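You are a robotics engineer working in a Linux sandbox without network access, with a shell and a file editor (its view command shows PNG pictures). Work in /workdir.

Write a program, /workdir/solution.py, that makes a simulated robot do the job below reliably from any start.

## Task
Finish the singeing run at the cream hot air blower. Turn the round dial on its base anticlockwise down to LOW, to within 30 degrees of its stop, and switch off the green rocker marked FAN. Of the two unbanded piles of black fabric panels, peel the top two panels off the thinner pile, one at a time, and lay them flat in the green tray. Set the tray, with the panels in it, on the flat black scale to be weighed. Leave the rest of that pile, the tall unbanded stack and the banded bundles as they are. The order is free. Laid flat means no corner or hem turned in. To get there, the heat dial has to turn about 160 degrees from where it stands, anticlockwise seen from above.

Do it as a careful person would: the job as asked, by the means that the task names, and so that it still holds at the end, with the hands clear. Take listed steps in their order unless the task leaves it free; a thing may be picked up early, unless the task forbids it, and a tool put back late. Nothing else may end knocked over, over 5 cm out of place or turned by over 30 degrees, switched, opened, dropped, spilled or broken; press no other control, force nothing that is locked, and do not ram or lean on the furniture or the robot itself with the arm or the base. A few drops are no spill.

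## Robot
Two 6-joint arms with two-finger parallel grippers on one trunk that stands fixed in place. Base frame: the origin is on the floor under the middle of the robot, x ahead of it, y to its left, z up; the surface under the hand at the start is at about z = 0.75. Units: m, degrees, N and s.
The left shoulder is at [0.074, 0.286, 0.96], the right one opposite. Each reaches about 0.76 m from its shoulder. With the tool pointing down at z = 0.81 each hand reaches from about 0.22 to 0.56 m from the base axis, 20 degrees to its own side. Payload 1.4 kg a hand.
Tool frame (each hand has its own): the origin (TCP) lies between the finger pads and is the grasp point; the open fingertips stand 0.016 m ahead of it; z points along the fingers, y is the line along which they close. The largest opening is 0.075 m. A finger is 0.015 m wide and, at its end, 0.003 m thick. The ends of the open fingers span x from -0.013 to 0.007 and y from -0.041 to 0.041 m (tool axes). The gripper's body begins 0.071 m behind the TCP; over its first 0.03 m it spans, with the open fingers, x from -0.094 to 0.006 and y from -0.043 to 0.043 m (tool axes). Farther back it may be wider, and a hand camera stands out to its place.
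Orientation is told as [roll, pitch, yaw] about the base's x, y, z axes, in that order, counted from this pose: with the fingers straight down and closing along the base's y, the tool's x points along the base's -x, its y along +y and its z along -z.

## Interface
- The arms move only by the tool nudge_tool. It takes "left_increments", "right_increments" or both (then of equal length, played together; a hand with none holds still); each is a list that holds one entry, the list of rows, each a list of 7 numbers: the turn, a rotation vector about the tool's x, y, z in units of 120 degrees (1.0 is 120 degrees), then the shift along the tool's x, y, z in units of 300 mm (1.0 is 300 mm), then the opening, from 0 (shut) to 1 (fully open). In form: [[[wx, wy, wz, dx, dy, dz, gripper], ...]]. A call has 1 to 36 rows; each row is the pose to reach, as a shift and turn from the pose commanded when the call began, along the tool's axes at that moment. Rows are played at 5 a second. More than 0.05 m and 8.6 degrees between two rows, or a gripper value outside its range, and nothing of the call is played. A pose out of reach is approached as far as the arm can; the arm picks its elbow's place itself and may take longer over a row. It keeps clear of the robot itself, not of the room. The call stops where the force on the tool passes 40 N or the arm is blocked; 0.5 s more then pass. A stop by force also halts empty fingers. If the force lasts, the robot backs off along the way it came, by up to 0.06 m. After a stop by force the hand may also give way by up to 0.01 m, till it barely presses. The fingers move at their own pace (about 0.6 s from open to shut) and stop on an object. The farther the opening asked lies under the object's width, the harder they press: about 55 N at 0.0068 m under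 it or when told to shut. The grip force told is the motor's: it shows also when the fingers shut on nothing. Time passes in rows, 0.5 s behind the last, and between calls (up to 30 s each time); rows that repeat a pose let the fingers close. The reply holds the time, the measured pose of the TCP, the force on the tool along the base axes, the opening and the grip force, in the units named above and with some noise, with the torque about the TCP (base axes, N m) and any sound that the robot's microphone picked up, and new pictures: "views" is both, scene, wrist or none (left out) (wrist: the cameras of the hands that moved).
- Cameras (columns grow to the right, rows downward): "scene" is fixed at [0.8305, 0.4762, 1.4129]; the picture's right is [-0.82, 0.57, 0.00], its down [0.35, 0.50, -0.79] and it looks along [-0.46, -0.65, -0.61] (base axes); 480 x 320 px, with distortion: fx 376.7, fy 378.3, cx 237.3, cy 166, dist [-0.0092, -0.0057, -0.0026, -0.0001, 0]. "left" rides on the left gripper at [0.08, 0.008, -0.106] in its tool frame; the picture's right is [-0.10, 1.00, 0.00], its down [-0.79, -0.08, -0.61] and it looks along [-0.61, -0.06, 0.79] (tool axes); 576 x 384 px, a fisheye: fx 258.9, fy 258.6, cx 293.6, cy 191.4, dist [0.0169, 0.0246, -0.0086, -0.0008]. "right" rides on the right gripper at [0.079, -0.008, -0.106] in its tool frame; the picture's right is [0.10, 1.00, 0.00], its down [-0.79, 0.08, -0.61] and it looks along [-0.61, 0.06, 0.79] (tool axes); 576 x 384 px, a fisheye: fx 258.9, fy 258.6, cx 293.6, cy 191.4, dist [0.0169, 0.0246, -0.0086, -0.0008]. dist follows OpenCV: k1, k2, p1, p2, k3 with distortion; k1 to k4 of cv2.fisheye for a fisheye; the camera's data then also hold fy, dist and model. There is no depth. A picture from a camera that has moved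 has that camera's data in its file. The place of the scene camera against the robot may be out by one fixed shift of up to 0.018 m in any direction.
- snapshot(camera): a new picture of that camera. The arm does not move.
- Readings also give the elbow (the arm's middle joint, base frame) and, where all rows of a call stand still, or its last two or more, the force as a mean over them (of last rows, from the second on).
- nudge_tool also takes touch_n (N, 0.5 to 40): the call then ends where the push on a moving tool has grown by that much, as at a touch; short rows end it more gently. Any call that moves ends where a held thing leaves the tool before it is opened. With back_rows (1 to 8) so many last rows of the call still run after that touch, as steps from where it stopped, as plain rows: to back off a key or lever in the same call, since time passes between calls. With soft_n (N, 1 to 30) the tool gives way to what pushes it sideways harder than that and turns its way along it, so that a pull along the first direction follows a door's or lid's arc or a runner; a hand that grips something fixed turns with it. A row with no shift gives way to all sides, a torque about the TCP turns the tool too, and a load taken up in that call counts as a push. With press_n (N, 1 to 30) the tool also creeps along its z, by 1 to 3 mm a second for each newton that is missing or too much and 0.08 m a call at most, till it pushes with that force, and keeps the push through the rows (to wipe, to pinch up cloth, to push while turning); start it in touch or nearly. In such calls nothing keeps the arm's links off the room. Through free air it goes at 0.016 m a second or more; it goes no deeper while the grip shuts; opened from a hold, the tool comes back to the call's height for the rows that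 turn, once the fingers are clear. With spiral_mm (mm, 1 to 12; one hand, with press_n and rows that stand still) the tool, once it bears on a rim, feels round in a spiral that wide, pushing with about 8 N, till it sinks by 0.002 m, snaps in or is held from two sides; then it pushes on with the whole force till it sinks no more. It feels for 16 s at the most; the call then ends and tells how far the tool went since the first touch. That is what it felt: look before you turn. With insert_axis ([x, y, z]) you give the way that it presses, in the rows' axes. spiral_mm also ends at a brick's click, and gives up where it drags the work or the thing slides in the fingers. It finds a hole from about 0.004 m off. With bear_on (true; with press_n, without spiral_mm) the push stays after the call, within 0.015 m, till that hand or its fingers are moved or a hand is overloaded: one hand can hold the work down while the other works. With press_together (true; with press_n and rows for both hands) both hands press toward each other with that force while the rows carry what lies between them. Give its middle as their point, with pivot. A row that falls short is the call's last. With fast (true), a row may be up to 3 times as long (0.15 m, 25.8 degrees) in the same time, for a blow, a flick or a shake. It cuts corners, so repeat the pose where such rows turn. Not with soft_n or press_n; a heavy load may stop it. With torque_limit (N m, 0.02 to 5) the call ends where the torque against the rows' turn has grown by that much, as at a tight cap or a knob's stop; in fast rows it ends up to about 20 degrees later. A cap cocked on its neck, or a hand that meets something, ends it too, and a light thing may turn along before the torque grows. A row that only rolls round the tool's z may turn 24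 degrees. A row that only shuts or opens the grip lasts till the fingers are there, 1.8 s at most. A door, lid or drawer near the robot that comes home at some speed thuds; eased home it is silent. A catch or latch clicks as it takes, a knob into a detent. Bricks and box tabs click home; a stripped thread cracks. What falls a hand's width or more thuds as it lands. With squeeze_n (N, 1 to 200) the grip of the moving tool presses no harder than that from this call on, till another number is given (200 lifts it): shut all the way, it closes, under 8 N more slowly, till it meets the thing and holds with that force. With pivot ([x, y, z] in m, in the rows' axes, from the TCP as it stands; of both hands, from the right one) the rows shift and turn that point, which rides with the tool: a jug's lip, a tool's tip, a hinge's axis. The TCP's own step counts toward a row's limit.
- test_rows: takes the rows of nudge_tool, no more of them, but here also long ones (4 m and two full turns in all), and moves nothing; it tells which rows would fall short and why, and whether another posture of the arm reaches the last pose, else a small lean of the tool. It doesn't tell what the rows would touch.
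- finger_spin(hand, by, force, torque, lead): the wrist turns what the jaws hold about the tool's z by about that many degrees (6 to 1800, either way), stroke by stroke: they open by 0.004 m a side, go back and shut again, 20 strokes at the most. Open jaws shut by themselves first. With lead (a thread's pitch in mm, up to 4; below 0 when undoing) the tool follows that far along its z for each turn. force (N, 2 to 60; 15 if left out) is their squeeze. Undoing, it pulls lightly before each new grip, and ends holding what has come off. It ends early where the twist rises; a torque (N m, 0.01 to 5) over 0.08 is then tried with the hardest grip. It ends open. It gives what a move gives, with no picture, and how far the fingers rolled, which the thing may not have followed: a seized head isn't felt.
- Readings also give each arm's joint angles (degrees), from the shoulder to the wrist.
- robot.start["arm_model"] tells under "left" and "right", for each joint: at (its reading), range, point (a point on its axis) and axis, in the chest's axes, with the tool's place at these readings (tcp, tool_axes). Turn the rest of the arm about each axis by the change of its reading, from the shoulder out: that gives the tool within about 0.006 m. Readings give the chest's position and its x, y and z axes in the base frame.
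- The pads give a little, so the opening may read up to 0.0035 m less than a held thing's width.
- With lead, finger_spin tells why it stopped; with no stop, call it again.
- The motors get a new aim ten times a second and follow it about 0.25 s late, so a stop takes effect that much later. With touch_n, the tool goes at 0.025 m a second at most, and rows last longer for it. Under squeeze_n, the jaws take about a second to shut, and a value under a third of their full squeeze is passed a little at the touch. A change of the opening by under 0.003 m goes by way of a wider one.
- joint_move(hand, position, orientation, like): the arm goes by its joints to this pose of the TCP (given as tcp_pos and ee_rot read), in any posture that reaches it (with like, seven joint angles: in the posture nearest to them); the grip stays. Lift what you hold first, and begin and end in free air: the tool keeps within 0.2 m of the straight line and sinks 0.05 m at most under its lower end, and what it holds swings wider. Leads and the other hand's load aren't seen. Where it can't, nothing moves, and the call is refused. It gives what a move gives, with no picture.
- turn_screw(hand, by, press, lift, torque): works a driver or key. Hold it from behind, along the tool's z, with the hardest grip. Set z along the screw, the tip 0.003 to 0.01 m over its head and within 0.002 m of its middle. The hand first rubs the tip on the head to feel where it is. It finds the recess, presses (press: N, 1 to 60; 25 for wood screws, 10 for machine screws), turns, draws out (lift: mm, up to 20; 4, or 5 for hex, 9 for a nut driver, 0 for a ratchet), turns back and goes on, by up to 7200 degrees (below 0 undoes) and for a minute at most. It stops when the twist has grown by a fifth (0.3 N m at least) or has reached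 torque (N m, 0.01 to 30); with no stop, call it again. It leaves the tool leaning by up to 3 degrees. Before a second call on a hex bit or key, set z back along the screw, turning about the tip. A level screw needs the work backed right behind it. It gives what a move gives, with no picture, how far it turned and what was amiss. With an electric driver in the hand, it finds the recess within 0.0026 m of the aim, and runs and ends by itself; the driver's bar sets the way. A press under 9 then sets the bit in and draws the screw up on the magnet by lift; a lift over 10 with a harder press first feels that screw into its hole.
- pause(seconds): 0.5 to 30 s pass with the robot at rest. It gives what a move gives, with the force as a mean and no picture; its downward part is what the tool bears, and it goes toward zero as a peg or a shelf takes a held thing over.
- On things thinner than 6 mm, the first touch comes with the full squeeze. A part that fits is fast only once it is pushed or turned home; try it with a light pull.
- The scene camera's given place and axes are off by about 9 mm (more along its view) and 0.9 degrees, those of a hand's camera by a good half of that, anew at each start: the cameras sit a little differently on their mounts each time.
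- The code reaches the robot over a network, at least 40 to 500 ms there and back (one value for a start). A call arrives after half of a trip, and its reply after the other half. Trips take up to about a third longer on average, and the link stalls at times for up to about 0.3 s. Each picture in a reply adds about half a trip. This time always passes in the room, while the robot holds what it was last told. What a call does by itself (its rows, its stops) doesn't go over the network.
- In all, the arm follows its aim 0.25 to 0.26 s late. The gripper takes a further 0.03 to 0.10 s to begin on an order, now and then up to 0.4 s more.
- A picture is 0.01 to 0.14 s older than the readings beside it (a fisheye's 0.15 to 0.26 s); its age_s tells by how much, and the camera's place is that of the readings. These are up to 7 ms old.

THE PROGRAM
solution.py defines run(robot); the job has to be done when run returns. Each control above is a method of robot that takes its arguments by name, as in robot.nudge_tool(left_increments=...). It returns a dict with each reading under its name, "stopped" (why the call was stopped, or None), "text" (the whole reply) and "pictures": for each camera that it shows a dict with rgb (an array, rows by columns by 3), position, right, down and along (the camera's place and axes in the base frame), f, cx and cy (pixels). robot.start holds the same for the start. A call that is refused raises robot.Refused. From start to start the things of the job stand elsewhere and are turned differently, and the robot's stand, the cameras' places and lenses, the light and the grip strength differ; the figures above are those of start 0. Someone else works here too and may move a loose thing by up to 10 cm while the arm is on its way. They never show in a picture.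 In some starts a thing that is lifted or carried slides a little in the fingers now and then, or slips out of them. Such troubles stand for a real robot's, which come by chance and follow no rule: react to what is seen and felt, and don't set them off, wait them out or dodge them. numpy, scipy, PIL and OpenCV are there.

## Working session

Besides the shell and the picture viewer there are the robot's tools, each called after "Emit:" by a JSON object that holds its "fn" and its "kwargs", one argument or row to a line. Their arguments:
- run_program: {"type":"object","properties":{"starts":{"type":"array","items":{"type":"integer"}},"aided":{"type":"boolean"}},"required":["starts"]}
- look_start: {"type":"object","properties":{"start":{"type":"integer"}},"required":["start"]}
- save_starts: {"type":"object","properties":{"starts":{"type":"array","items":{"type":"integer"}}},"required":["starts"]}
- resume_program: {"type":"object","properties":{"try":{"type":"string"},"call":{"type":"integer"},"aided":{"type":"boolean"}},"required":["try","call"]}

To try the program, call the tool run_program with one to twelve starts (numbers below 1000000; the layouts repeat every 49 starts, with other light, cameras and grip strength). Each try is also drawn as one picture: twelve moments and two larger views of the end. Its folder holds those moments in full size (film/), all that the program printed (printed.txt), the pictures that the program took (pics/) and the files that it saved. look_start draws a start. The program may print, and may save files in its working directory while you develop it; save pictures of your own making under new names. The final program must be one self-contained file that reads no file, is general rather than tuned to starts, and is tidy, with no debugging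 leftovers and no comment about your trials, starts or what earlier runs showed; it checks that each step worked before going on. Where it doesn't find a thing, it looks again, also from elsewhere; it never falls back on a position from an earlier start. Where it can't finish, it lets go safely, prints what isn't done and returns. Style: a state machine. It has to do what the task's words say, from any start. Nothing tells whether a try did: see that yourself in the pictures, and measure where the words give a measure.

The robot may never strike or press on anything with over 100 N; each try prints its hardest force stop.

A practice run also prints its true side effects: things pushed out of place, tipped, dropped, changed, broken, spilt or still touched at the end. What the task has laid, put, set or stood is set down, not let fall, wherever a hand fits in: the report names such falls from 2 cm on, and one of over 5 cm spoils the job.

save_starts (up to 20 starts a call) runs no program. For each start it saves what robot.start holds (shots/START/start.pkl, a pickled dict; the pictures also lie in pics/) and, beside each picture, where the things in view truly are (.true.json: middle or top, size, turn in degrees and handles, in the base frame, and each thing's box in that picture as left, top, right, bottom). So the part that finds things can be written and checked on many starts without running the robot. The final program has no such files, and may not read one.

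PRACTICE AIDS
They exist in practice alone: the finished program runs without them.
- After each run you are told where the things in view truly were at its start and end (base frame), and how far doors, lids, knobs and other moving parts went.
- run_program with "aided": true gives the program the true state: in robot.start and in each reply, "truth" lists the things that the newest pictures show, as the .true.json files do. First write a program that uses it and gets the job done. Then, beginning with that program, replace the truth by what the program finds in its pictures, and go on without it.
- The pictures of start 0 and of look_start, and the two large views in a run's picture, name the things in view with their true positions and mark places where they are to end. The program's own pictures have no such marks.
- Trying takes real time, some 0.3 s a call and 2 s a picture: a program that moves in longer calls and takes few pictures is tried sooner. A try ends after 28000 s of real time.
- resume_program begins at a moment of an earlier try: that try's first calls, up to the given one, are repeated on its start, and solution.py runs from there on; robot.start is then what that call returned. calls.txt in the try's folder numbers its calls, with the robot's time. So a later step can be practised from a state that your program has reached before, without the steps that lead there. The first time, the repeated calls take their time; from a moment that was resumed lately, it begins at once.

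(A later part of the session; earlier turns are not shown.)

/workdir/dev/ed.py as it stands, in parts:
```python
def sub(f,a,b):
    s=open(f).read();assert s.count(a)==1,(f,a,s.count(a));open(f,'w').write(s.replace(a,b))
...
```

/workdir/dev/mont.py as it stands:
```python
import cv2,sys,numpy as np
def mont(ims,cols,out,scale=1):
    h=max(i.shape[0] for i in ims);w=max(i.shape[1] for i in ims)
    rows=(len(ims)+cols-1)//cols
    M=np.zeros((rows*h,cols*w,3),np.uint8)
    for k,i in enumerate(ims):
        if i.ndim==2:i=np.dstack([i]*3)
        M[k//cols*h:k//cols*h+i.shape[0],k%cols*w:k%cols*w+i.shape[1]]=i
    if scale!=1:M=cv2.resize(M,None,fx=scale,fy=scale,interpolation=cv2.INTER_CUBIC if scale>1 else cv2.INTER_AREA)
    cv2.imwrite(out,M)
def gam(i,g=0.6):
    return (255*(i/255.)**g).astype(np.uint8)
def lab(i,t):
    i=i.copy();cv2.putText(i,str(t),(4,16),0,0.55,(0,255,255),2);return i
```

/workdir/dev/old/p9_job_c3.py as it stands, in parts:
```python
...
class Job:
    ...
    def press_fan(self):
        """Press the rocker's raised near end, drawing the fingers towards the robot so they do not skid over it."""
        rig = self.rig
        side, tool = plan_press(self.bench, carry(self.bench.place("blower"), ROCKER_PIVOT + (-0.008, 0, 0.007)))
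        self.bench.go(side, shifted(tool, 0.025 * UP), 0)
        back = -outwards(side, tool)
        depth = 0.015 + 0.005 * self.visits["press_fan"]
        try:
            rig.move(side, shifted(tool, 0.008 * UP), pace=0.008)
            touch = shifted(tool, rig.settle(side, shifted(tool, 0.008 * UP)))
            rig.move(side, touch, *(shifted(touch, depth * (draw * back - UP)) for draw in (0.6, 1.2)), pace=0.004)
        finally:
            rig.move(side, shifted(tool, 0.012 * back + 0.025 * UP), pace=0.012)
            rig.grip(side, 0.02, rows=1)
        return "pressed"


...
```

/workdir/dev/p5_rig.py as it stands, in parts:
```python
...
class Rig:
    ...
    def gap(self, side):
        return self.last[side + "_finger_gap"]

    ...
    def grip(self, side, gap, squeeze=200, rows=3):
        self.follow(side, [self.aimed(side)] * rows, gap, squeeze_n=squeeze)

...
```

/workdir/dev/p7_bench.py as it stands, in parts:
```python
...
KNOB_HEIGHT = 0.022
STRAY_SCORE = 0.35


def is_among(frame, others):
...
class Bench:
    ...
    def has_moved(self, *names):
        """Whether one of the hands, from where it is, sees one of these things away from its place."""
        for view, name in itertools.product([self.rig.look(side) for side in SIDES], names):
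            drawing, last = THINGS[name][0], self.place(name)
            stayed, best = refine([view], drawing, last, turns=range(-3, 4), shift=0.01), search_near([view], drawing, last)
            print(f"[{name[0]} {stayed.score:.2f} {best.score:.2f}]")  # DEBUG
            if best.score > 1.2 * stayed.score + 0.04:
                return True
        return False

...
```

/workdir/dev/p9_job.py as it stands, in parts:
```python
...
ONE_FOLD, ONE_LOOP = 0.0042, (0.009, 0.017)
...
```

```bash
cd /workdir/dev; cat p8_grasps.py p9_job.py
```

```text
# ----------------------------------------------------------------------------
# Choosing a hand and its poses for each piece of work
# ----------------------------------------------------------------------------

FINGERTIPS = np.array([0.0, 0.0, TIP])
PADS = np.array([-0.002, 0.0, 0.007])
RELEASE_GAP, TRAY_GAP, DIAL_GAP = 0.045, 0.04, 0.05
HOVER, CARRY_HEIGHT = 0.022, 0.19
TRAY_LIFTS = (0.03, 0.08)
TRAY_SHELL = np.array([point - depth * UP for point in TRAY.rim[::15] for depth in (0, 0.035, 0.07)])
PAN = 0.026
DIAL_STROKE = 34
ARM_STIFFNESS = 100

# A pinch on a panel: the hand, its pose and gap, and in the panel's frame the pinched spot, turned as the hand is.
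Pinch = collections.namedtuple("Pinch", "side tool gap spot")
# A haul of the tray: the hand, its pose in the rim's frame, and the frames of the rim along the way.
Haul = collections.namedtuple("Haul", "side hold way")


def placing(part, point, *angles):
    """The tool's pose that puts a part of the hand at a point; angles as for attitude."""
    axes = attitude(*angles)
    return pose(axes, point - axes @ part)


def outwards(side, tool):
    return towards(bearing(tool[:3, 3] - SHOULDER[side]))


def backed(tool, by):
    return shifted(tool, -by * tool[:3, 2])


def leaned(side, tool):
    """A pose tilted about its fingertips, as far as the arm's reach asks."""
    tips, tilt = carry(tool, FINGERTIPS), from_rotvec(np.cross(outwards(side, tool), UP) * np.radians(2))
    for _ in range(35):
        joints, stretch = joints_for(side, tool)
        if stretch < LONGEST_STRETCH - 0.008 and joints[3] < JOINT_LIMITS[1, 3] - np.radians(5):
            break
        axes = tilt @ tool[:3, :3]
        tool = pose(axes, tips - axes @ FINGERTIPS)
    return tool


def chord(along, skew):
    """The middle and the length of a line across a panel, in the panel's frame."""
    line = level(along, 0, 0, skew)
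    rim = carry(inverse(line), QUARTER_CUT.rim)
    ends = rim[np.abs(rim[:, 0]) < 0.006, 1]
    low, high = ends[ends < 0].max(), ends[ends > 0].min()
    return line @ level(0, (low + high) / 2, 0, 0), high - low


def pressing(pinch, force):
    """The shift of the aim, from the first touch, at which the soft arm presses straight down with a force."""
    side, tool = pinch[:2]
    out = outwards(side, tool)
    lever = (tool[:3, 3] - SHOULDER[side]) @ out
    return -force * lever ** 2 / ARM_STIFFNESS * (UP + (0.2 + 0.4 * tool[:3, 2] @ out) * out)


def peeling(pinch):
    """The poses that lift a pinched panel clear."""
    side, tool = pinch[:2]
    return [leaned(side, shifted(tool, height * (UP - 0.3 * outwards(side, tool)))) for height in (0.05, CARRY_HEIGHT)]


def plan_lay(bench, pinch):
    """The poses, from high up to the tray's floor, that trail a pinched panel in lengthwise; or None."""
    floor, side = bench.place("tray") @ level(0, 0, -TRAY_DEPTH, 0), pinch.side
    options = []
    for flip, along, lean in itertools.product((0, 180), (0, -0.02, 0.02), range(0, 41, 10)):
        bed = floor @ level(0, 0, 0, flip)
        spot = bed @ level(along, 0.008, 0.006, 10) @ pinch.spot
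        tool = placing(FINGERTIPS, spot[:3, 3], bearing(spot[:3, 0]), lean)
        cost = apart(tool, leaned(side, tool))[1] + 0.3 * abs(lean - 15) + 500 * abs(along)
        options.append((cost, tool, (0.035 - along) * bed[:3, 0]))
    for _, tool, ahead in sorted(options, key=lambda option: option[0]):
        tools = [leaned(side, shifted(tool, shift)) for shift in (ahead + CARRY_HEIGHT * UP, ahead + 0.1 * UP, 0.04 * UP, 0)]
        if bench.room(side, tools, RELEASE_GAP, tips=False) > 0.009:
            return tools
    return None


def plan_pinch(bench, panel, best_along):
    """The most upright pinch across a panel, near a place along it, from which it can be laid in the tray."""
    options = []
    for along, skew in itertools.product(np.arange(-0.055, 0.01, 0.01), range(-30, 41, 10)):
        spot, length = chord(along, skew)
        for side in SIDES:
            for lean in range(8, 49, 2):
                tool = placing(FINGERTIPS, carry(panel, spot[:3, 3]), bearing(panel[:3, 0]) + skew, lean)
                if bench.reaches(side, [tool, shifted(tool, HOVER * UP)]):
                    cost = lean + 0.2 * abs(skew) + 400 * abs(along - best_along)
                    options.append((cost, Pinch(side, tool, min(0.06, length - 0.022), spot)))
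                    break
    for _, pinch in sorted(options, key=lambda option: option[0]):
        if bench.room(pinch.side, [pinch.tool], pinch.gap, False, ("pile",)) > 0.011 and plan_lay(bench, pinch):
            return pinch
    raise Stuck("no hand can take the panel to the tray")


def tray_ways(start, scale):
    """Ways, as lists of frames of the rim, from above the tray's place down onto the scale's pan."""
    rim = THINGS["tray"][1]
    x, y, _ = carry(inverse(scale), start[:3, 3])
    turned = bearing(start[:3, 0]) - bearing(scale[:3, 0])
    yaws = [yaw for yaw in sorted((-90, 90), key=lambda yaw: abs(wrap(yaw - turned))) if abs(wrap(yaw - turned)) < 120]
    for lift, yaw in itertools.product(TRAY_LIFTS, yaws):
        for via in ((PAN, 0.85 * y, yaw), (x, y, yaw), (-0.04, y, turned)):
            high = [level(*stop[:2], rim + lift, stop[2]) for stop in ((x, y, turned), via, (PAN, 0, yaw))]
            yield [scale @ stop for stop in (*high, level(PAN, 0, rim, yaw))]


def plan_haul(bench):
    """The clearest way to the scale along which a hand can carry the tray by one wall."""
    start, solids = bench.place("tray"), bench.solids(without=("tray", "scale"))

    def spare(way):
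        shells = [carry(rim, TRAY_SHELL) for rim in straight(way[0], way[1:], 0.012)[1:]]
        return min(0.01, distances(np.vstack(shells), solids).min())

    walls = [(0, 0.0835 * sign, 0) for sign in (-1, 1)] + [(0.1285 * sign, 0, 90) for sign in (-1, 1)]
    holds = sorted(itertools.product(walls, (0, 180), range(-20, 41, 5), SIDES),
                   key=lambda hold: abs(hold[2] - 4) + hold[0][2] / 6)
    ways = [way for way in tray_ways(start, bench.place("scale")) if spare(way) > -0.005]
    for way in sorted(ways, key=spare, reverse=True):
        rims = [shifted(start, 0.065 * UP), start, *straight(start, way, 0.05), shifted(way[-1], 0.06 * UP)]
        for (x, y, heading), flip, lean, side in holds:
            hold = pose(attitude(heading + flip, lean), (x, y, -0.03))
            tools = [rim @ hold for rim in rims]
            if bench.room(side, tools, TRAY_GAP, without=("tray",)) > 0.012 and bench.room(side, tools[:2], TRAY_GAP) > 0.008:
                return Haul(side, hold, [start, *way])
    raise Stuck("no hand can carry the tray to the scale" if ways else "there is no room for the tray over the scale")


def plan_stroke(bench):
    """A hand, and its pose at each degree of one anticlockwise stroke on the dial, with the most room."""
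    knob, yaw = carry(bench.place("dial"), -0.007 * UP), bearing(bench.place("blower")[:3, 0])
    options = []
    for side, lean, first in itertools.product(SIDES, range(30, 46, 5), range(-60, 0, 4)):
        tools = [placing(PADS, knob, yaw + first + turn, lean) for turn in range(DIAL_STROKE + 1)]
        checked = [backed(tool, by) for tool in tools[::DIAL_STROKE // 2] for by in (0, 0.03)]
        options.append((bench.room(side, checked, DIAL_GAP, tips=False, without=("dial",)), side, tools))
    room, side, tools = max(options, key=lambda option: option[0])
    if room < 0.005:
        raise Stuck("no hand has room at the dial")
    return side, tools


def plan_press(bench, spot):
    """A hand, and its pose with the shut fingertips on a spot of the control plate, with the most room."""
    yaw = bearing(bench.place("blower")[:3, 0])
    options = []
    for side, turn, lean, roll in itertools.product(SIDES, range(-50, 1, 5), range(35, 61, 5), range(-90, 91, 15)):
        tool = placing(FINGERTIPS, spot, yaw + turn, lean, roll)
        options.append((bench.room(side, [tool, shifted(tool, 0.015 * UP)], 0, tips=False), side, tool))
    room, side, tool = max(options, key=lambda option: option[0])
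    if room < 0.005:
        raise Stuck("no hand has room at the rocker")
    return side, tool


# ----------------------------------------------------------------------------
# The job, as a state machine
# ----------------------------------------------------------------------------

PANELS = 2
PANEL_THICKNESS = 0.002
ONE_FOLD, ONE_LOOP = 0.0042, (0.009, 0.017)
PINCH_FORCES = (8, 11, 14, 18)
TRAY_WALL = 0.007
KNOB_WIDTH = 0.029
LOW_STOP = 110
ROCKER_PIVOT, ROCKER_TILT = np.array([0.094, 0.024, 0.001]), 12

# For each state: the part of the job it serves, how often it may be entered, and the state after each outcome.
State = collections.namedtuple("State", "part visits after")
STATES = {
    "survey": State("survey", 3, {"found": "check_panels", "missing": "survey", "trouble": "survey"}),
    "check_panels": State("panels", 12, {"too few": "peel", "crooked": "straighten", "flat": "check_tray",
                                         "trouble": "check_panels"}),
    "peel": State("panels", 16, {"held": "lay", "missed": "peel", "trouble": "check_panels"}),
    "straighten": State("panels", 4, {"held": "lay", "missed": "check_panels", "trouble": "check_panels"}),
    "lay": State("panels", 14, {"laid": "check_panels", "moved": "lay", "lost": "fetch_stray", "trouble": "lay"}),
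    "fetch_stray": State("panels", 6, {"held": "lay", "missed": "fetch_stray", "trouble": "fetch_stray"}),
    "check_tray": State("tray", 9, {"off": "take_tray", "on": "check_dial", "trouble": "check_tray"}),
    "take_tray": State("tray", 7, {"held": "carry_tray", "moved": "check_tray", "trouble": "set_tray_down"}),
    "carry_tray": State("tray", 7, {"there": "set_tray_down", "trouble": "set_tray_down"}),
    "set_tray_down": State("tray", 9, {"down": "check_tray", "trouble": "set_tray_down"}),
    "check_dial": State("dial", 7, {"high": "turn_dial", "low": "check_fan", "trouble": "check_dial"}),
    "turn_dial": State("dial", 5, {"turned": "check_dial", "trouble": "check_dial"}),
    "check_fan": State("fan", 7, {"on": "press_fan", "off": "finished", "trouble": "check_fan"}),
    "press_fan": State("fan", 5, {"pressed": "check_fan", "trouble": "check_fan"}),
}
# For each part: where the job goes on if it is given up, and what is then not done.
Part = collections.namedtuple("Part", "following undone")
PARTS = {
    "survey": Part("check_panels", "finding all the things of the job"),
    "panels": Part("check_tray", "laying two panels flat in the tray"),
    "tray": Part("check_dial", "setting the tray on the scale"),
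    "dial": Part("check_fan", "turning the dial down to LOW"),
    "fan": Part("finished", "switching the fan off"),
}
TROUBLES_A_PART = 5


class Job:
    def __init__(self, robot):
        self.rig = Rig(robot)
        self.bench = Bench(self.rig)
        self.faults = (Stuck, robot.Refused)
        self.visits, self.troubles = collections.Counter(), collections.Counter()
        self.laid = self.misses = 0
        self.in_tray = []
        self.pinch = self.haul = self.lost_at = None
        self.dial_to_go = 0

    def run(self):
        name = "survey"
        while name != "finished":
            state = STATES[name]
            self.visits[name] += 1
            if self.visits[name] > state.visits or self.troubles[state.part] >= TROUBLES_A_PART:
                print(f"Not done: {PARTS[state.part].undone}.")
                self.clear_hands()
                name = PARTS[state.part].following
                continue
            try:
                outcome = getattr(self, name)()
            except self.faults as fault:
                print(f"Trouble in {name}: {fault}")
                self.troubles[state.part] += 1
                outcome = "trouble"
            name = state.after[outcome]
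        self.clear_hands()

    def clear_hands(self):
        """Put down what is still held, and take both hands clear of the work."""
        for side in SIDES:
            try:
                if self.haul and self.haul.side == side:
                    self.set_tray_down()
                elif self.pinch and self.pinch.side == side and self.rig.holds(side):
                    self._put_back()
                self.bench.park(side)
            except self.faults as fault:
                print(f"Not done: taking the {side} hand clear ({fault}).")

    def survey(self):
        self.bench.survey()
        self.bench.take_stock()
        return "found" if all(name in self.bench.places for name in THINGS) else "missing"

    # The panels

    def check_panels(self):
        views = self.bench.inspect("tray", 0.25)
        self.in_tray, mismatch = panels_in_tray(views, self.bench.place("tray") @ level(0, 0, -TRAY_DEPTH, 0))
        print("in tray", len(self.in_tray), round(mismatch, 2))  # DEBUG
        if mismatch > 0.1 and self.in_tray:
            return "crooked"
        return "too few" if self.laid < PANELS else "flat"

    def peel(self):
        self.bench.inspect("pile", 0.22)
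        return self._pinch_up(shifted(self.bench.place("pile"), -self.laid * PANEL_THICKNESS * UP))

    def straighten(self):
        outcome = self._pinch_up(self.in_tray[-1])
        self.laid -= outcome == "held"
        return outcome

    def fetch_stray(self):
        panel = self.bench.stray_panel(self.lost_at, [self.bench.place("pile"), *self.in_tray])
        if panel is None:
            raise Stuck("the panel that slipped away was not found")
        return self._pinch_up(panel)

    def _pinch_up(self, panel):
        """Gather a fold of a panel, pressing no harder than it takes, and lift that panel alone."""
        rig = self.rig
        side, tool, gap, _ = self.pinch = plan_pinch(self.bench, panel, (-0.025, -0.045, -0.005)[self.misses % 3])
        near = shifted(tool, HOVER * UP)
        self.bench.go(side, leaned(side, shifted(tool, 2 * HOVER * UP)), gap)
        try:
            rig.move(side, near, pace=0.012)
            touch = shifted(tool, rig.settle(side, near, 0.002) * [1, 1, 0])
            if any(self._gather(touch, force) for force in PINCH_FORCES) and self._single_out():
                with contextlib.suppress(Slipped):
                    rig.move(side, *peeling(self.pinch), pace=0.015)
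                return "held"
        except Stuck as fault:
            print(f"Trouble with a pinch: {fault}")
        self.misses += 1
        self._release()
        return "missed"

    def _gather(self, touch, force):
        """Press the open fingertips on the panel, shut them and lift them a little. Returns whether they hold."""
        rig, side = self.rig, self.pinch.side
        rig.grip(side, self.pinch.gap, rows=1)
        rig.move(side, touch, shifted(touch, pressing(self.pinch, force)), pace=0.008)
        note = f"w{self.pinch.gap * 1000:.0f} F{rig.last[side + '_force'][2]:.0f}"  # DEBUG
        rig.grip(side, 0, squeeze=25, rows=2)
        try:
            rig.move(side, touch, shifted(touch, HOVER * UP), pace=0.012)
        except Slipped:
            rig.move(side, shifted(touch, HOVER * UP), pace=0.012)
        print(f"[{note} g{rig.gap(side) * 1000:.1f}]")  # DEBUG
        return rig.holds(side)

    def _single_out(self):
        """Ease the grip on a thick fold, more each time, so that a panel caught inside it drops back.

        Returns whether one panel is left, either as a flat fold or as a springy loop.
        """
        rig, side = self.rig, self.pinch.side
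        for eased in (0.009, 0.0125, 0.016, 0.019):
            if ONE_FOLD < rig.gap(side) < eased - 0.002:
                rig.grip(side, eased, squeeze=25, rows=2)
                rig.grip(side, 0, squeeze=25, rows=2)
                print(f"[eased {rig.gap(side) * 1000:.1f}]")  # DEBUG
        return rig.holds(side) and (rig.gap(side) < ONE_FOLD or ONE_LOOP[0] < rig.gap(side) < ONE_LOOP[1])

    def _release(self):
        """Lower a pinch to where it was made, open it and draw back."""
        side, tool, gap, _ = self.pinch
        self.rig.move(side, shifted(tool, 0.003 * UP), pace=0.008)
        self.rig.grip(side, gap, rows=1)
        self.rig.move(side, leaned(side, shifted(tool, 2 * HOVER * UP)))

    def _put_back(self):
        self.bench.go(self.pinch.side, peeling(self.pinch)[-1], 0)
        self._release()

    def lay(self):
        rig, side = self.rig, self.pinch.side
        if not rig.holds(side):
            self.lost_at = np.r_[rig.tool(side)[:2, 3], TABLE_HEIGHT + 0.02]
            rig.grip(side, RELEASE_GAP, rows=1)
            return "lost"
        tools = plan_lay(self.bench, self.pinch)
        if tools is None:
            raise Stuck("the hand with the panel does not reach into the tray")
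        self.bench.go(side, tools[0], 0)
        if self.bench.has_moved("tray"):
            self.bench.inspect("tray", 0.25)
            return "moved"
        rig.move(side, *tools[1:-1], pace=0.015)
        extra = rig.settle(side, tools[-2], 0.003)
        rig.move(side, shifted(tools[-1], extra), pace=0.008)
        rig.grip(side, RELEASE_GAP, rows=2)
        self.laid += 1
        rig.move(side, *tools[-2:0:-1], pace=0.02)
        return "laid"

    # The tray

    def check_tray(self):
        if self._stands_on_scale(self.bench.inspect("tray", 0.25)):
            return "on"
        self.bench.inspect("scale", 0.25)
        return "off"

    def _stands_on_scale(self, views):
        """Whether the scale's display shows beside the tray or, where it is hidden, the tray stands raised."""
        scale = self.bench.place("scale")
        rim = refine(views, TRAY, self.bench.place("tray"), lifts=(0, -THINGS["scale"][1])).frame
        x, y, z = carry(inverse(scale), rim[:3, 3])
        if np.hypot(x - PAN, y) > 0.03:
            return False
        display = scale @ level(-0.087, 0, 0, 0)
        try:
            view = self.bench.look_at(display[:3, 3], 0.22, bearing(-scale[:3, 0]))
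        except Stuck:
            return z > TRAY_DEPTH
        print(f"[display {refine([view], DISPLAY, display).score:.2f}]")  # DEBUG
        return refine([view], DISPLAY, display).score > 0.55

    def take_tray(self):
        rig, bench = self.rig, self.bench
        side, hold, way = plan_haul(bench)
        grasp = way[0] @ hold
        bench.go(side, leaned(side, shifted(grasp, 0.08 * UP)), TRAY_GAP)
        if bench.has_moved("tray", "scale"):
            return "moved"
        self.haul = Haul(side, hold, way)
        rig.move(side, shifted(grasp, 0.055 * UP), grasp, pace=0.015)
        rig.settle(side, grasp, 0.003)
        if apart(rig.tool(side), grasp)[0] > 0.012:
            raise Stuck("something is in the fingers' way")
        rig.grip(side, 0)
        if not rig.holds(side) or rig.gap(side) > TRAY_WALL:
            raise Stuck("the fingers did not find the tray's wall")
        self.haul = Haul(side, inverse(way[0]) @ rig.tool(side), way)
        return "held"

    def carry_tray(self):
        """Take the tray along its way in short legs, making up after each for any sliding in the fingers."""
        rig, (side, first_hold, way) = self.rig, self.haul
        first_view, extra = rig.look(side), 0.012 * UP
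        for stops in zip(way, way[1:-1]):
            legs = int(apart(*stops)[0] / 0.05) + 1
            for leg in range(legs):
                rim = between(*stops, (leg + 1) / legs)
                rig.move(side, shifted(rim @ self.haul.hold, extra), pace=0.012)
                if not rig.holds(side):
                    raise Slipped("the tray slipped out of the fingers")
                sunk = sinking(first_view, rig.look(side), shifted(way[0], -TRAY_DEPTH * UP))
                print(f"[{sunk * 1000:.0f}]")  # DEBUG
                self.haul = Haul(side, shifted(first_hold, sunk * UP), way)
                extra = rig.settle(side, rim @ self.haul.hold, 0.005)
        rig.move(side, shifted(way[-1] @ self.haul.hold, extra * [0.5, 0.5, 0]), pace=0.006)
        return "there"

    def set_tray_down(self):
        """Lower the tray onto the scale or the table, whichever is under it, and lift the hand off it."""
        if self.haul is None:
            return "down"
        rig, scale, (side, hold, _) = self.rig, self.bench.place("scale"), self.haul
        rim = rig.tool(side) @ inverse(hold)
        on_scale = np.all(np.abs(carry(inverse(scale), rim[:3, 3])[:2]) < SCALE.outline.max(axis=0)[:2])
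        height = scale[2, 3] + THINGS["tray"][1] - (0 if on_scale else THINGS["scale"][1])
        self.bench.places["tray"] = level(*rim[:2, 3], height, bearing(rim[:3, 0]))
        if rig.holds(side):
            with contextlib.suppress(Stuck):
                rig.step(side, (height - 0.003 - (rig.aimed(side) @ inverse(hold))[2, 3]) * UP, pace=0.006)
        rig.grip(side, TRAY_GAP, rows=2)
        tool = self.bench.place("tray") @ hold
        rig.move(side, shifted(tool, 0.06 * UP), leaned(side, shifted(tool, 0.09 * UP)), pace=0.015)
        self.haul = None
        return "down"

    # The blower

    def check_dial(self):
        views = self.bench.inspect("blower", 0.2, (0.04, 0, 0))
        top = self.bench.places["dial"] = self.bench.place("blower") @ level(0, 0, KNOB_HEIGHT, 0)
        knob = refine(views, KNOB, top, turns=range(-180, 180, 2), shift=0.001, step=0.0005)
        self.dial_to_go = (LOW_STOP - bearing((inverse(top) @ knob.frame)[:3, 0]) + 40) % 360 - 40
        print(f"[dial {knob.score:.2f} {self.dial_to_go:.0f}]")  # DEBUG
        return "low" if self.dial_to_go < 19 else "high"

    def turn_dial(self):
        rig = self.rig
        side, tools = plan_stroke(self.bench)
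        strokes = int(np.ceil((self.dial_to_go - 6) / DIAL_STROKE))
        tools = tools[:1 + round((self.dial_to_go - 6) / strokes)]
        self.bench.go(side, backed(tools[0], 0.03), DIAL_GAP)
        extra = rig.settle(side, backed(tools[0], 0.03))
        try:
            rig.move(side, shifted(tools[0], extra), pace=0.012)
            for stroke in range(strokes):
                if stroke:
                    rig.follow(side, [shifted(tool, extra) for tool in tools[::6][::-1]])
                extra = rig.settle(side, tools[0])
                rig.grip(side, 0, squeeze=20)
                if abs(rig.gap(side) - KNOB_WIDTH) > 0.008:
                    raise Stuck("the fingers did not find the dial")
                rig.follow(side, [shifted(tool, extra) for tool in tools[::-5][::-1]])
                rig.grip(side, DIAL_GAP, rows=1)
        finally:
            rig.grip(side, DIAL_GAP, rows=1)
            rig.move(side, backed(rig.aimed(side), 0.03))
        return "turned"

    def check_fan(self):
        views = self.bench.inspect("blower", 0.2, (0.04, 0, 0))
        faces = (self.bench.place("blower") @ pose(spin("y", tilt), ROCKER_PIVOT) @ level(0, 0, 0.0055, 0)
                 for tilt in (ROCKER_TILT, -ROCKER_TILT))
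        on, off = (refine(views, ROCKER, face, turns=(0,), shift=0.002, step=0.0005).score for face in faces)
        print(f"[fan {on:.2f} {off:.2f}]")  # DEBUG
        return "off" if off > on + 0.05 else "on"

    def press_fan(self):
        """Press the rocker's raised end harder step by step, keeping the fingertips on it, till it clicks."""
        rig = self.rig
        spot = carry(self.bench.place("blower"), ROCKER_PIVOT + (-0.007, 0, 0.007))
        side, tool = plan_press(self.bench, spot)
        above, near = shifted(tool, 0.025 * UP), shifted(tool, 0.008 * UP)
        self.bench.go(side, above, 0)
        try:
            rig.move(side, near, pace=0.008)
            rig.settle(side, near)
            for _ in range(10):
                miss = spot - carry(rig.tool(side), FINGERTIPS)
                print((-miss * 1000).round().astype(int), round(rig.last[side + "_force"][2]))  # DEBUG
                if miss[2] > 0.01 or rig.last.get("heard") == "click":
                    break
                rig.step(side, miss * [1, 1, 0] - 0.006 * UP, pace=0.003)
        finally:
            rig.move(side, above, pace=0.012)
            rig.grip(side, 0.02, rows=1)
        return "pressed"


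def run(robot):
    Job(robot).run()
```

```bash
cd /workdir/dev; cat devtail.py ex9.py ed.py o.sh mock.py events.py; cat t35.py
```

```text
# ---- development only ----
import pickle as _pk, sys as _sys
np.set_printoptions(precision=4, suppress=True, linewidth=220)


class Logged:
    def __init__(self, robot):
        self._r = robot; self.start = robot.start; self.Refused = robot.Refused
        self.log = [('start', {}, robot.start)]
        self.truth = robot.start.get('truth')

    def __getattr__(self, name):
        f = getattr(self._r, name)
        def call(**kw):
            r = f(**kw); self.log.append((name, kw, r)); self.truth = r.get('truth', self.truth)
            odd = {k: v for k, v in r.items() if v and (k in ('stopped', 'sound') or 'reach' in k or 'hear' in k or 'sound' in k)}
            if odd: print('      #', len(self.log) - 1, str(odd)[:260])
            return r
        return call

    def save(self):
        _pk.dump(self.log, open('log.pkl', 'wb'))

    def thing(self, name):
        return [t for t in self.truth or [] if t['name'] == name]


def say(g, s, tag=''):
    L = g.last; E = g.tool(s)
    print(f"{tag} #{len(g.robot.log) - 1} p={E[:3, 3]} err={((E[:3, 3] - g.aimed(s)[:3, 3]) * 1000).round(1)} "
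          f"F={L[s + '_force']} gap={L[s + '_finger_gap']} g={L[s + '_grasp_force']}", 'dq', np.degrees(joints_for(s, g.read(s))[0] - joints_for(s, g.aim[s])[0]).round(1))


def panels(r, n=3):
    for t in sorted(r.thing('black quarter panel'), key=lambda t: -t['top_z'])[:n]:
        print('     ', t['centre'], 'top', t['top_z'], 'open', t['lies_open'], 'cz', [c[2] for c in t['own_corners']])


def hide(b):
    """end with pictures of nothing, so that the report is short"""
    b.go('left', PARKED['left'], FULL_GAP)
    b.rig.swing({'left': perch('left', 100, .25, 1.3, 0, 90), 'right': perch('right', -115, .25, 1.3, 0, 90)})
    b.rig.look('left'); b.rig.look('right')


def resumed(robot, run, call, cls=None):
    r = Logged(robot); r.marks = []; _sys.stdout = open('out.txt', 'w', buffering=1)
    if 'left_tcp_pos' not in r.start:
        r.start = [e[2] for e in _pk.load(open(f'/workdir/runs/{run}/log.pkl', 'rb'))[:call + 1] if 'left_tcp_pos' in e[2]][-1]; r.log[0] = ('start', {}, r.start)
    j = (cls or Job)(r)
    E, P, S, V, pinch, aim, op = _pk.load(open(f'/workdir/runs/{run}/state{call}.pkl', 'rb'))
    j.rig.errors, j.bench.places, j.bench.stacks, j.rig.aim, j.rig.opening = E, P, S, aim, op
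    j.laid = V['laid']; j.pinch = pinch and Pinch(*pinch); _pk.dump(E, open('errors.pkl', 'wb'))
    return r, j
class DevJob(Job):
    def __getattribute__(self, name):
        f = object.__getattribute__(self, name)
        if name not in STATES: return f
        def wrapped():
            r = self.rig.robot; r.marks.append((len(r.log), name)); print(f'>> {name} #{len(r.log)} t={self.rig.last["time_s"]}')
            _pk.dump((dict(self.rig.errors), dict(self.bench.places), self.bench.stacks, {k: v for k, v in vars(self).items() if k not in ('rig', 'bench', 'faults', 'pinch', 'haul')}, self.pinch and tuple(self.pinch), dict(self.rig.aim), dict(self.rig.opening)), open(f'state{len(r.log) - 1}.pkl', 'wb'))
            out = f(); print('   ->', out); _sys.stdout.flush()
            return out
        return wrapped
def run(robot):
    r = Logged(robot); r.marks = []
    _sys.stdout = open('out.txt', 'w')
    j = DevJob(r)
    try: j.run(); hide(j.bench)
    finally:
        r.save(); _pk.dump(j.rig.errors, open('errors.pkl', 'wb')); _pk.dump(r.marks, open('marks.pkl', 'wb')); _sys.stdout.flush()
def sub(f,a,b):
    s=open(f).read();assert s.count(a)==1,(f,a,s.count(a));open(f,'w').write(s.replace(a,b))
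def cut(f,a,b,new):
    s=open(f).read();assert s.count(a)==1,(f,a,s.count(a));i=s.index(a);j=len(s) if b is None else s.index(b,i+1);open(f,'w').write(s[:i]+new+s[j:])
for r in "$@"; do echo "== $r"; cat /workdir/runs/$(basename $r)/out.txt | paste -sd' ' | sed 's/  */ /g; s/ t=\([0-9]*\)\.[0-9]/,\1s/g; s/>> /| /g; s/check_/c/g; s/-> //g' | cut -c1-${W:-2500}; done
from lib import *
import lib,io,contextlib
L0=pickle.load(open('/workdir/runs/016_start32/log.pkl','rb'));ST=L0[0][2];del L0
class Mock:
    class Refused(Exception):pass
    def __init__(s):
        s.T={d:perch(d,*SWEEP[-1]) for d in SIDES};s.g={d:.075 for d in SIDES};s.start=s.reply();s.rows=0;s.calls=0;s.pics=0;s.job=None;s.low=(1,'');s.arms=(1,'')
    def reply(s):
        r=dict(stopped=None,text='')
        for d in SIDES:r.update({d+'_tcp_pos':s.T[d][:3,3],d+'_ee_rot':Rotation.from_matrix(s.T[d][:3,:3]@FINGERS_DOWN.T).as_euler('xyz',True),d+'_finger_gap':s.g[d],d+'_force':[0,0,0]})
        return r
    def nudge_tool(s,**kw):
        s.calls+=1
        for d in SIDES:
            if d+'_increments' not in kw:continue
            rows=kw[d+'_increments'][0];T0=P=s.T[d];assert 1<=len(rows)<=36;s.rows+=len(rows)+2.5
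            O=arm_balls(OTHER[d],s.T[OTHER[d]],.075)
            for w in rows:
                w=np.array(w);T=T0@pose(from_rotvec(np.radians(w[:3]*120)),w[3:6]*.3);a=apart(P,T);assert a[0]<.05 and a[1]<8.6,a;P=T
                q,st=joints_for(d,T)
                if st>.512 or abs(q[3])>np.radians(86) or abs(q[5])>np.radians(119):print('LIMIT',s.state,d,round(st,3),np.degrees(q).round(),file=sys.stderr)
                A=arm_balls(d,T,.075);s.arms=min(s.arms,((np.linalg.norm(A[:,None,:3]-O[:,:3],axis=2)-A[:,3:]-O[:,3]).min().round(3),s.state))
            s.T[d]=T;s.g[d]=max(w[6]*.075,{'turn_dial':.029,'press_fan':0}.get(s.state,.003))
        return s.reply()
def sim(k,mod=None,err=None):
    r=Mock();j=Job(r);b=j.bench;B=bench(k)
    if mod:mod(B)
    if err is not None:
        for d in SIDES:j.rig.errors[d][3]=np.radians(err);j.rig.errors[d][6:9]=-(true_pose(d,perch(d,0,.33,.81,0,0),j.rig.errors[d])-perch(d,0,.33,.81,0,0))[:3,3]
    def look(d):r.pics+=1
    j.rig.look=look;b.survey=lambda:0;b.take_stock=lambda:(b.places.update(B.places),b.stacks.extend(B.stacks))
    b.track=lambda *a,**k:True;b.has_moved=lambda *a,**k:False;lib.sinking=lambda *a:0
    lib.panels_in_tray=lambda v,f:([f]*j.laid,0)
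    def ref(v,d,f,*a,**k):
        if d is KNOB:return Found(1,f@level(0,0,0,105 if j.visits['turn_dial'] else -60))
        if d is ROCKER:return Found(1-(f[2,0]>0)*(.5-bool(j.visits['press_fan'])),f)
        return Found(1,f)
    lib.refine=ref;seq=[]
    for n in STATES:
        def w(n=n,f=getattr(j,n)):
            r.state=n;t=time.time()
            try:return f()
            finally:seq.append((time.time()-t,n))
        setattr(j,n,w)
    o=io.StringIO();t=time.time()
    with contextlib.redirect_stdout(o):j.run()
    print(k,f'{r.rows/5:.0f}s {r.calls}c {r.pics}p cpu{time.time()-t:.0f} arms {r.arms[0]} {r.arms[1]} slow {max(seq)[0]:.0f} {max(seq)[1]}',*sorted(set(l for l in o.getvalue().split('\n') if l[:3] in('Tro','Not'))),flush=True)
if __name__=='__main__':
    for k in eval(sys.argv[1]):sim(k,err=float(sys.argv[2]) if len(sys.argv)>2 else None)
from lib import *
for run in sorted(os.path.basename(r) for a in sys.argv[1:] for r in glob.glob('/workdir/runs/'+a)):
    try:L=pickle.load(open(f'/workdir/runs/{run}/log.pkl','rb'));M=pickle.load(open(f'/workdir/runs/{run}/marks.pkl','rb'))
    except Exception:continue
    st=lambda k:([n for c,n in M if c<=k] or ['-'])[-1]
    last={};o=[];F=(0,0)
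    for k,(n,kw,r) in enumerate(L):
        for s in SIDES:
            if s+'_force' in r:F=max(F,(round(np.linalg.norm(r[s+'_force'])),k))
        for t in r.get('truth') or []:
            nm=t['name']
            if nm in('green tray','kitchen scale','hot air blower'):
                p=np.array(t['centre'])
                if nm in last and np.linalg.norm(p-last[nm][1])>.0035 and not(nm=='green tray' and st(k) in('carry_tray','set_tray_down')):o.append(f'{nm[-6:]} #{last[nm][0]}-{k} {st(k)} {((p-last[nm][1])*1000).round()}')
                last[nm]=(k,p)
            if nm=='blower head':
                if nm in last and abs(t['now']-last[nm][1])>.15:o.append(f"head #{last[nm][0]}-{k} {st(k)} {t['now']}")
                last[nm]=(k,t['now'])
    print(run,f'Fmax {F[0]} #{F[1]} {st(F[1])};','; '.join(o)[:600])
from lib import *
for run in sorted(os.path.basename(r) for a in sys.argv[1:] for r in glob.glob('/workdir/runs/'+a)):
    M=pickle.load(open(f'/workdir/runs/{run}/marks.pkl','rb'));V=runviews(run);o=[]
    for (c,n),(c2,_) in zip(M,M[1:]):
        if n not in('take_tray','lay'):continue
        P=state(run,c-1)[1]
        for v in [v for v in V if c<=v.call<c2]:
            for name in ('tray','scale')[:1+(n=='take_tray')]:
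                s=[]
                for sh in ((0,0,0),(0,.04,0)):
                    last=shifted(P[name],sh);d=THINGS[name][0];s+=[refine([v],d,last,turns=range(-3,4),shift=.01).score]
                b=search_near([v],d,P[name]);o.append(f"{name[0]}{s[0]*100:.0f}/{s[1]*100:.0f}/{b.score*100:.0f}@{apart(b.frame,P[name])[0]*1000:.0f}")
    print(run[4:],*o)
```

```bash
cd /workdir/dev; cp p*.py old/ 2>/dev/null; python3 - <<'E'
from ed import *
sub('p7_bench.py','''            if best.score > 1.2 * stayed.score + 0.04:''','''            if best.score > max(1.2 * stayed.score + 0.04, GLANCE_SCORES[name]):''')
sub('p7_bench.py','''STRAY_SCORE = 0.35
''','''STRAY_SCORE = 0.35
GLANCE_SCORES = {"tray": 0.25, "scale": 0.66}
''')
sub('p9_job.py','''            for _ in range(10):
                miss = spot''','''            for _ in range(16):
                miss = spot''')
sub('p9_job.py','''ROCKER_PIVOT + (-0.007, 0, 0.007)''','''ROCKER_PIVOT + (-0.008, 0, 0.007)''')
sub('p9_job.py','''                if miss[2] > 0.01 or rig.last.get("heard") == "click":''','''                if miss[2] > 0.01 or rig.last.get("heard") == "click" or rig.last[side + "_force"][2] > HARDEST_PRESS:''')
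sub('p9_job.py','''LOW_STOP = 110
''','''LOW_STOP = 110
HARDEST_PRESS = 22
''')
sub('p9_job.py','''        for eased in (0.009, 0.0125, 0.016, 0.019):
            if ONE_FOLD < rig.gap(side) < eased - 0.002:
                rig.grip(side, eased, squeeze=25, rows=2)''','''        for ease in (0.0032, 0.0045, 0.007, 0.01):
            if ONE_FOLD < rig.gap(side) < WIDEST_HOLD - ease:
                rig.grip(side, rig.gap(side) + ease, squeeze=25, rows=2)''')
sub('p9_job.py','''ONE_FOLD, ONE_LOOP = 0.0042, (0.009, 0.017)''','''ONE_FOLD, ONE_LOOP, WIDEST_HOLD = 0.0042, (0.008, 0.0145), 0.0178''')
E
grep -h "eased\|\[w" /workdir/runs/028_*/out.txt | paste -sd' ' | cut -c1-1500; python3 - <<'E'
import pickle
L=pickle.load(open('/workdir/runs/029_start112/log.pkl','rb'))
for k,(n,kw,r) in enumerate(L):
    if 'click' in str(r.get('text')): print(k,n,{a:b for a,b in r.items() if a not in('pictures','truth','text')}); break
E
```

```text
[w57 F7 g2.7] [w59 F7 g3.0] [w54 F6 g3.3] [w53 F8 g9.7] [eased 9.0] [eased 9.5] [eased 9.6] [w57 F7 g2.7] [w57 F6 g2.8] [w57 F6 g12.6] [eased 12.4] [eased 0.0] [w53 F6 g11.8] [eased 11.8] [eased 0.0] [w60 F6 g11.5] [eased 11.1] [eased 11.4] [w60 F5 g13.1] [eased 3.4] [w57 F8 g11.3] [eased 3.2] [w59 F8 g11.9] [eased 11.6] [eased 11.2] [w57 F6 g3.0] [w57 F6 g3.0] [w57 F6 g9.9] [eased 9.9] [eased 9.6] [eased 10.2] [w57 F6 g2.8] [w57 F6 g2.8] [w57 F7 g2.9]
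56 nudge_tool {'stopped': None, 'time_s': 408.7, 'left_tcp_pos': [0.404, 0.2738, 1.2145], 'left_ee_rot': [82.4, -81.9, -135.8], 'left_force': [1.4, -0.6, 0.4], 'left_ft_torque': [-0.01, -0.03, 0.03], 'left_finger_gap': 0.0749, 'left_grasp_force': 0.1, 'left_joint angles': [-23.2, -17.3, 0.0, 108.5, 3.4, 13.5, -12.4], 'left_elbow': [0.0047, 0.2744, 1.2139], 'right_tcp_pos': [0.6408, -0.2612, 0.7985], 'right_ee_rot': [56.3, -9.4, -104.5], 'right_force': [-0.8, -0.1, 6.0], 'right_ft_torque': [0.0, -0.01, 0.03], 'right_finger_gap': 0.0, 'right_grasp_force': 38.1, 'right_joint angles': [6.0, 49.1, 0.0, 104.4, -27.4, 112.1, 94.1], 'right_elbow': [0.2796, -0.275, 1.1341], "right joints allow a turn about the tool's z of": [20.0, -210.0], 'chest position': [-0.0001, 0.0001, 0.9599], 'chest axes': [[1.0, 0.0, 0.0001], [0.0, 1.0, 0.0], [-0.0001, 0.0, 1.0]], 'heard': 'click'}
```

```bash
cd /workdir/dev; cat exx.py; cat lib.py; ls /workdir/runs/028_start9 | head -50; cat /workdir/runs/028_start9/out.txt | head -70
```

```text
class DevJob(Job):
    def __getattribute__(self, name):
        f = object.__getattribute__(self, name)
        if name not in STATES: return f
        def wrapped():
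            r = self.rig.robot; r.marks.append((len(r.log), name)); print(f'>> {name} #{len(r.log)} t={self.rig.last["time_s"]}')
            _pk.dump((dict(self.rig.errors), dict(self.bench.places), self.bench.stacks, {k: v for k, v in vars(self).items() if k not in ('rig', 'bench', 'faults', 'pinch', 'haul')}, self.pinch and tuple(self.pinch), dict(self.rig.aim), dict(self.rig.opening)), open(f'state{len(r.log) - 1}.pkl', 'wb'))
            out = f(); print('   ->', out); _sys.stdout.flush()
            return out
        return wrapped
def run(robot):
    r = Logged(robot); r.marks = []
    _sys.stdout = open('out.txt', 'w')
    j = DevJob(r)
    try: j.run(); hide(j.bench)
    finally:
        r.save(); _pk.dump(j.rig.errors, open('errors.pkl', 'wb')); _pk.dump(r.marks, open('marks.pkl', 'wb')); _sys.stdout.flush()
def run(robot):
    r, j = resumed(robot, '028_start112', 184, DevJob); rig = j.rig; look = rig.look; play = rig.play; seen = [None]
    def look2(s):
        v = look(s); r.snapshot(camera='left'); return v
    def play2(*a, **k):
        play(*a, **k); h = [t['now'] for t in r.thing('blower head')]
        if h != seen[0]: print('HEAD', len(r.log) - 1, h); seen[0] = h
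    rig.look, rig.play = look2, play2; PARKED['left'] = perch('left', -5, .36, 1.2, -50, 88, 0); j.bench.park('left'); r.snapshot(camera='left'); j.bench.go('right', perch('right', 0), .075)
    try:
        j.check_dial(); j.turn_dial(); j.check_dial(); j.check_fan(); j.press_fan(); j.check_fan(); j.clear_hands(); rig.look = look; hide(j.bench)
    finally: r.save(); _pk.dump(r.marks, open('marks.pkl', 'wb'))
import glob,pickle,sys,time,os,json
for _f in sorted(glob.glob('/workdir/dev/p[0-9]_*.py')):exec(compile(open(_f).read(),_f,'exec'))
from mont import mont,gam,lab
np.set_printoptions(precision=3,suppress=True,linewidth=200)
def rd(st,s):return pose(spin('xyz',st[s+'_ee_rot'])@FINGERS_DOWN,st[s+'_tcp_pos'])
def oldviews(run,idx=None):
    L=[e for e in pickle.load(open(f'/workdir/runs/{run}/log.pkl','rb')) if e['cam']!='scene']
    if idx is not None:L=[L[i] for i in idx]
    C={s:np.zeros(15) for s in SIDES}
    V=[View(e['reply']['pictures'][e['cam']],e['cam'],rd(e['state'],e['cam']),C[e['cam']]) for e in L]
    for v,e in zip(V,L):v.truth=e['reply'].get('truth')
    return V,C
def calviews(run):
    V,C=oldviews(run);cams,c=pickle.load(open(f'/workdir/dev/cal_{run}.pkl','rb'))
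    for v,T in zip(V,cams):v.camera=T
    return V,c
def mosaic(V,x0,x1,y0,y1,z,res,pw=4):
    xs=np.arange(x1,x0,-res);ys=np.arange(y1,y0,-res)
    G=np.stack(np.broadcast_arrays(xs[:,None],ys[None],z),-1);S=0;W=1e-9
    for v in V:
        uv=v.pixels(G).astype(np.float32);d=v.camera[:3,3]-G;L=np.linalg.norm(d,axis=-1)
        w=cv2.remap(v.clear,uv,None,cv2.INTER_NEAREST)*(d[...,2]/L**2)**pw
        S=S+w[...,None]*cv2.remap(v.rgb,uv,None,cv2.INTER_CUBIC);W=W+w
    return np.clip(S/W[...,None],0,255).astype(np.uint8)[...,::-1].copy()
def logviews(run,errors=None):
    L=pickle.load(open(f'/workdir/runs/{run}/log.pkl','rb'));V=[];st=L[0][2]
    errors=errors or {s:np.zeros(15) for s in SIDES}
    for k,(n,kw,r) in enumerate(L):
        if 'left_tcp_pos' in r:st=r
        if n=='snapshot':
            c=kw['camera'];p=r['pictures'][c]
            v=View(p) if c=='scene' else View(p,c,rd(st,c),errors[c],st[c+'_finger_gap']);v.truth=r.get('truth');v.call=k;v.state=st;V.append(v)
    return V
SW=['006_start4','010_start1','010_start10','010_start13','012_start15']+[f'011_start{s}' for s in (30,25,40,6,18,28,31)]
def swept(run):
    f=f'/workdir/dev/cache/{run}.pkl';V=logviews(run)[:18]
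    if not os.path.exists(f):
        E={s:np.zeros(15) for s in SIDES};n,X=calibrate(V,E),[];pickle.dump(([v.camera for v in V],E,n,X),open(f,'wb'))
    C,E,n,X=pickle.load(open(f,'rb'))
    for v,c in zip(V,C):v.camera=c
    return V,E,n,X
LAY=pickle.load(open('/workdir/dev/layouts.pkl','rb'))
def true(run):
    L=LAY[(int(run.split('start')[1]) if isinstance(run,str) else run)%49];B=level(*L['dial'],.75,L['yaw'])
    return dict(blower=B,tray=level(*L['tray'],.75,L['tyaw']),scale=B@level(-.198,.44,0,0),pile=B@level(-.055,.3035,0,-8.2))
def diff(F,T,period=360):return np.r_[((F[:3,3]-T[:3,3])*1000),wrap(bearing(F[:3,0])-bearing(T[:3,0]),period)].round(1)
def wire(v,im,solids,k=1,col=(0,0,255)):
    for inv,h in solids:
        F=inverse(inv)
        if len(h)==2:
            a=np.linspace(0,2*np.pi,40);Ls=[np.c_[0*a+x,h[1]*np.cos(a),h[1]*np.sin(a)] for x in np.linspace(-h[0],h[0],2 if h[0]<.06 else 5)]
        else:
            C=np.array(list(itertools.product((-1,1),repeat=3)))*h;Ls=[np.linspace(p,q,15) for p,q in itertools.combinations(C,2) if (p!=q).sum()==1]
        for l in Ls:cv2.polylines(im,[np.int32(v.pixels(carry(F,l))*k)],False,col)
    return im
def pic(v,k=1,g=.6):return cv2.resize(gam(v.rgb[...,::-1],g),None,fx=k,fy=k,interpolation=cv2.INTER_CUBIC)
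def runviews(run):return logviews(run,pickle.load(open(f'/workdir/runs/{run}/errors.pkl','rb')))
class FakeRig:
    errors={s:np.zeros(15) for s in SIDES}
def bench(k):
    T=true(k);b=Bench(FakeRig());B=T['blower']
    T['pile']=B@level(.027,.303,0,-3.5);b.places={n:T[n]@level(0,0,THINGS[n][1],0) for n in THINGS}
    b.stacks=[B@level(.07,.158,.064,0)]+[B@level(.03,y,.077,0) for y in (.437,.557,.68)];b.pile=B@level(.027,.303,.017,-3.5)
    return b
def state(run,call):
    ks=sorted(int(f.split('state')[-1][:-4]) for f in glob.glob(f'/workdir/runs/{run}/state*.pkl'));k=min([k for k in ks if k>=call] or [ks[-1]])
    return pickle.load(open(f'/workdir/runs/{run}/state{k}.pkl','rb'))
def flat(v,F,hx,hy,step,g=.6):
    return gam(cv2.remap(v.rgb,v.pixels(ground(F,hx,hy,step)).astype(np.float32),None,cv2.INTER_CUBIC)[::-1,:,::-1].copy(),g)
def at(V,k):return min([v for v in V if v.call>=k],key=lambda v:v.call)
def tr(v,name):return [t for t in v.truth or [] if t['name']==name]
calls.txt
errors.pkl
film
film.png
log.pkl
marks.pkl
out.txt
pics
printed.txt
solution.py
state0.pkl
state104.pkl
state108.pkl
state115.pkl
state123.pkl
state157.pkl
state160.pkl
state166.pkl
state170.pkl
state203.pkl
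state206.pkl
state209.pkl
state215.pkl
state45.pkl
state49.pkl
state63.pkl
state76.pkl
state80.pkl
state94.pkl
>> survey #1 t=0.0
   -> found
>> check_panels #46 t=45.3
in tray 0 0.0
   -> too few
>> peel #50 t=70.3
[w57 F6 g2.8]
   -> held
>> lay #64 t=100.3
[tray 0.52 0.52]
[tray 0.61 0.62]
   -> laid
>> check_panels #77 t=117.5
in tray 1 0.0
   -> too few
>> peel #81 t=128.4
[w57 F7 g2.9]
   -> held
>> lay #95 t=161.9
[tray 0.50 0.50]
[tray 0.62 0.61]
   -> laid
>> check_panels #105 t=177.3
in tray 1 0.01
   -> flat
>> check_tray #109 t=188.1
   -> off
>> take_tray #116 t=200.6
[tray 0.50 0.55]
[tray 0.64 0.64]
   -> held
>> carry_tray #124 t=211.0
[0]
[0]
[0]
[0]
[0]
[0]
[0]
[6]
[6]
   -> there
>> set_tray_down #158 t=240.7
   -> down
>> check_tray #161 t=244.6
[display 1.08]
   -> on
>> check_dial #167 t=254.2
[dial 0.41 172]
   -> high
>> turn_dial #171 t=262.3
   -> turned
>> check_dial #204 t=316.0
[dial 0.51 8]
   -> low
>> check_fan #207 t=321.0
[fan 0.82 0.58]
   -> on
>> press_fan #210 t=325.9
      # 213 {'heard': 'click'}
   -> pressed
>> check_fan #216 t=342.8
[fan 0.56 0.84]
   -> off
```

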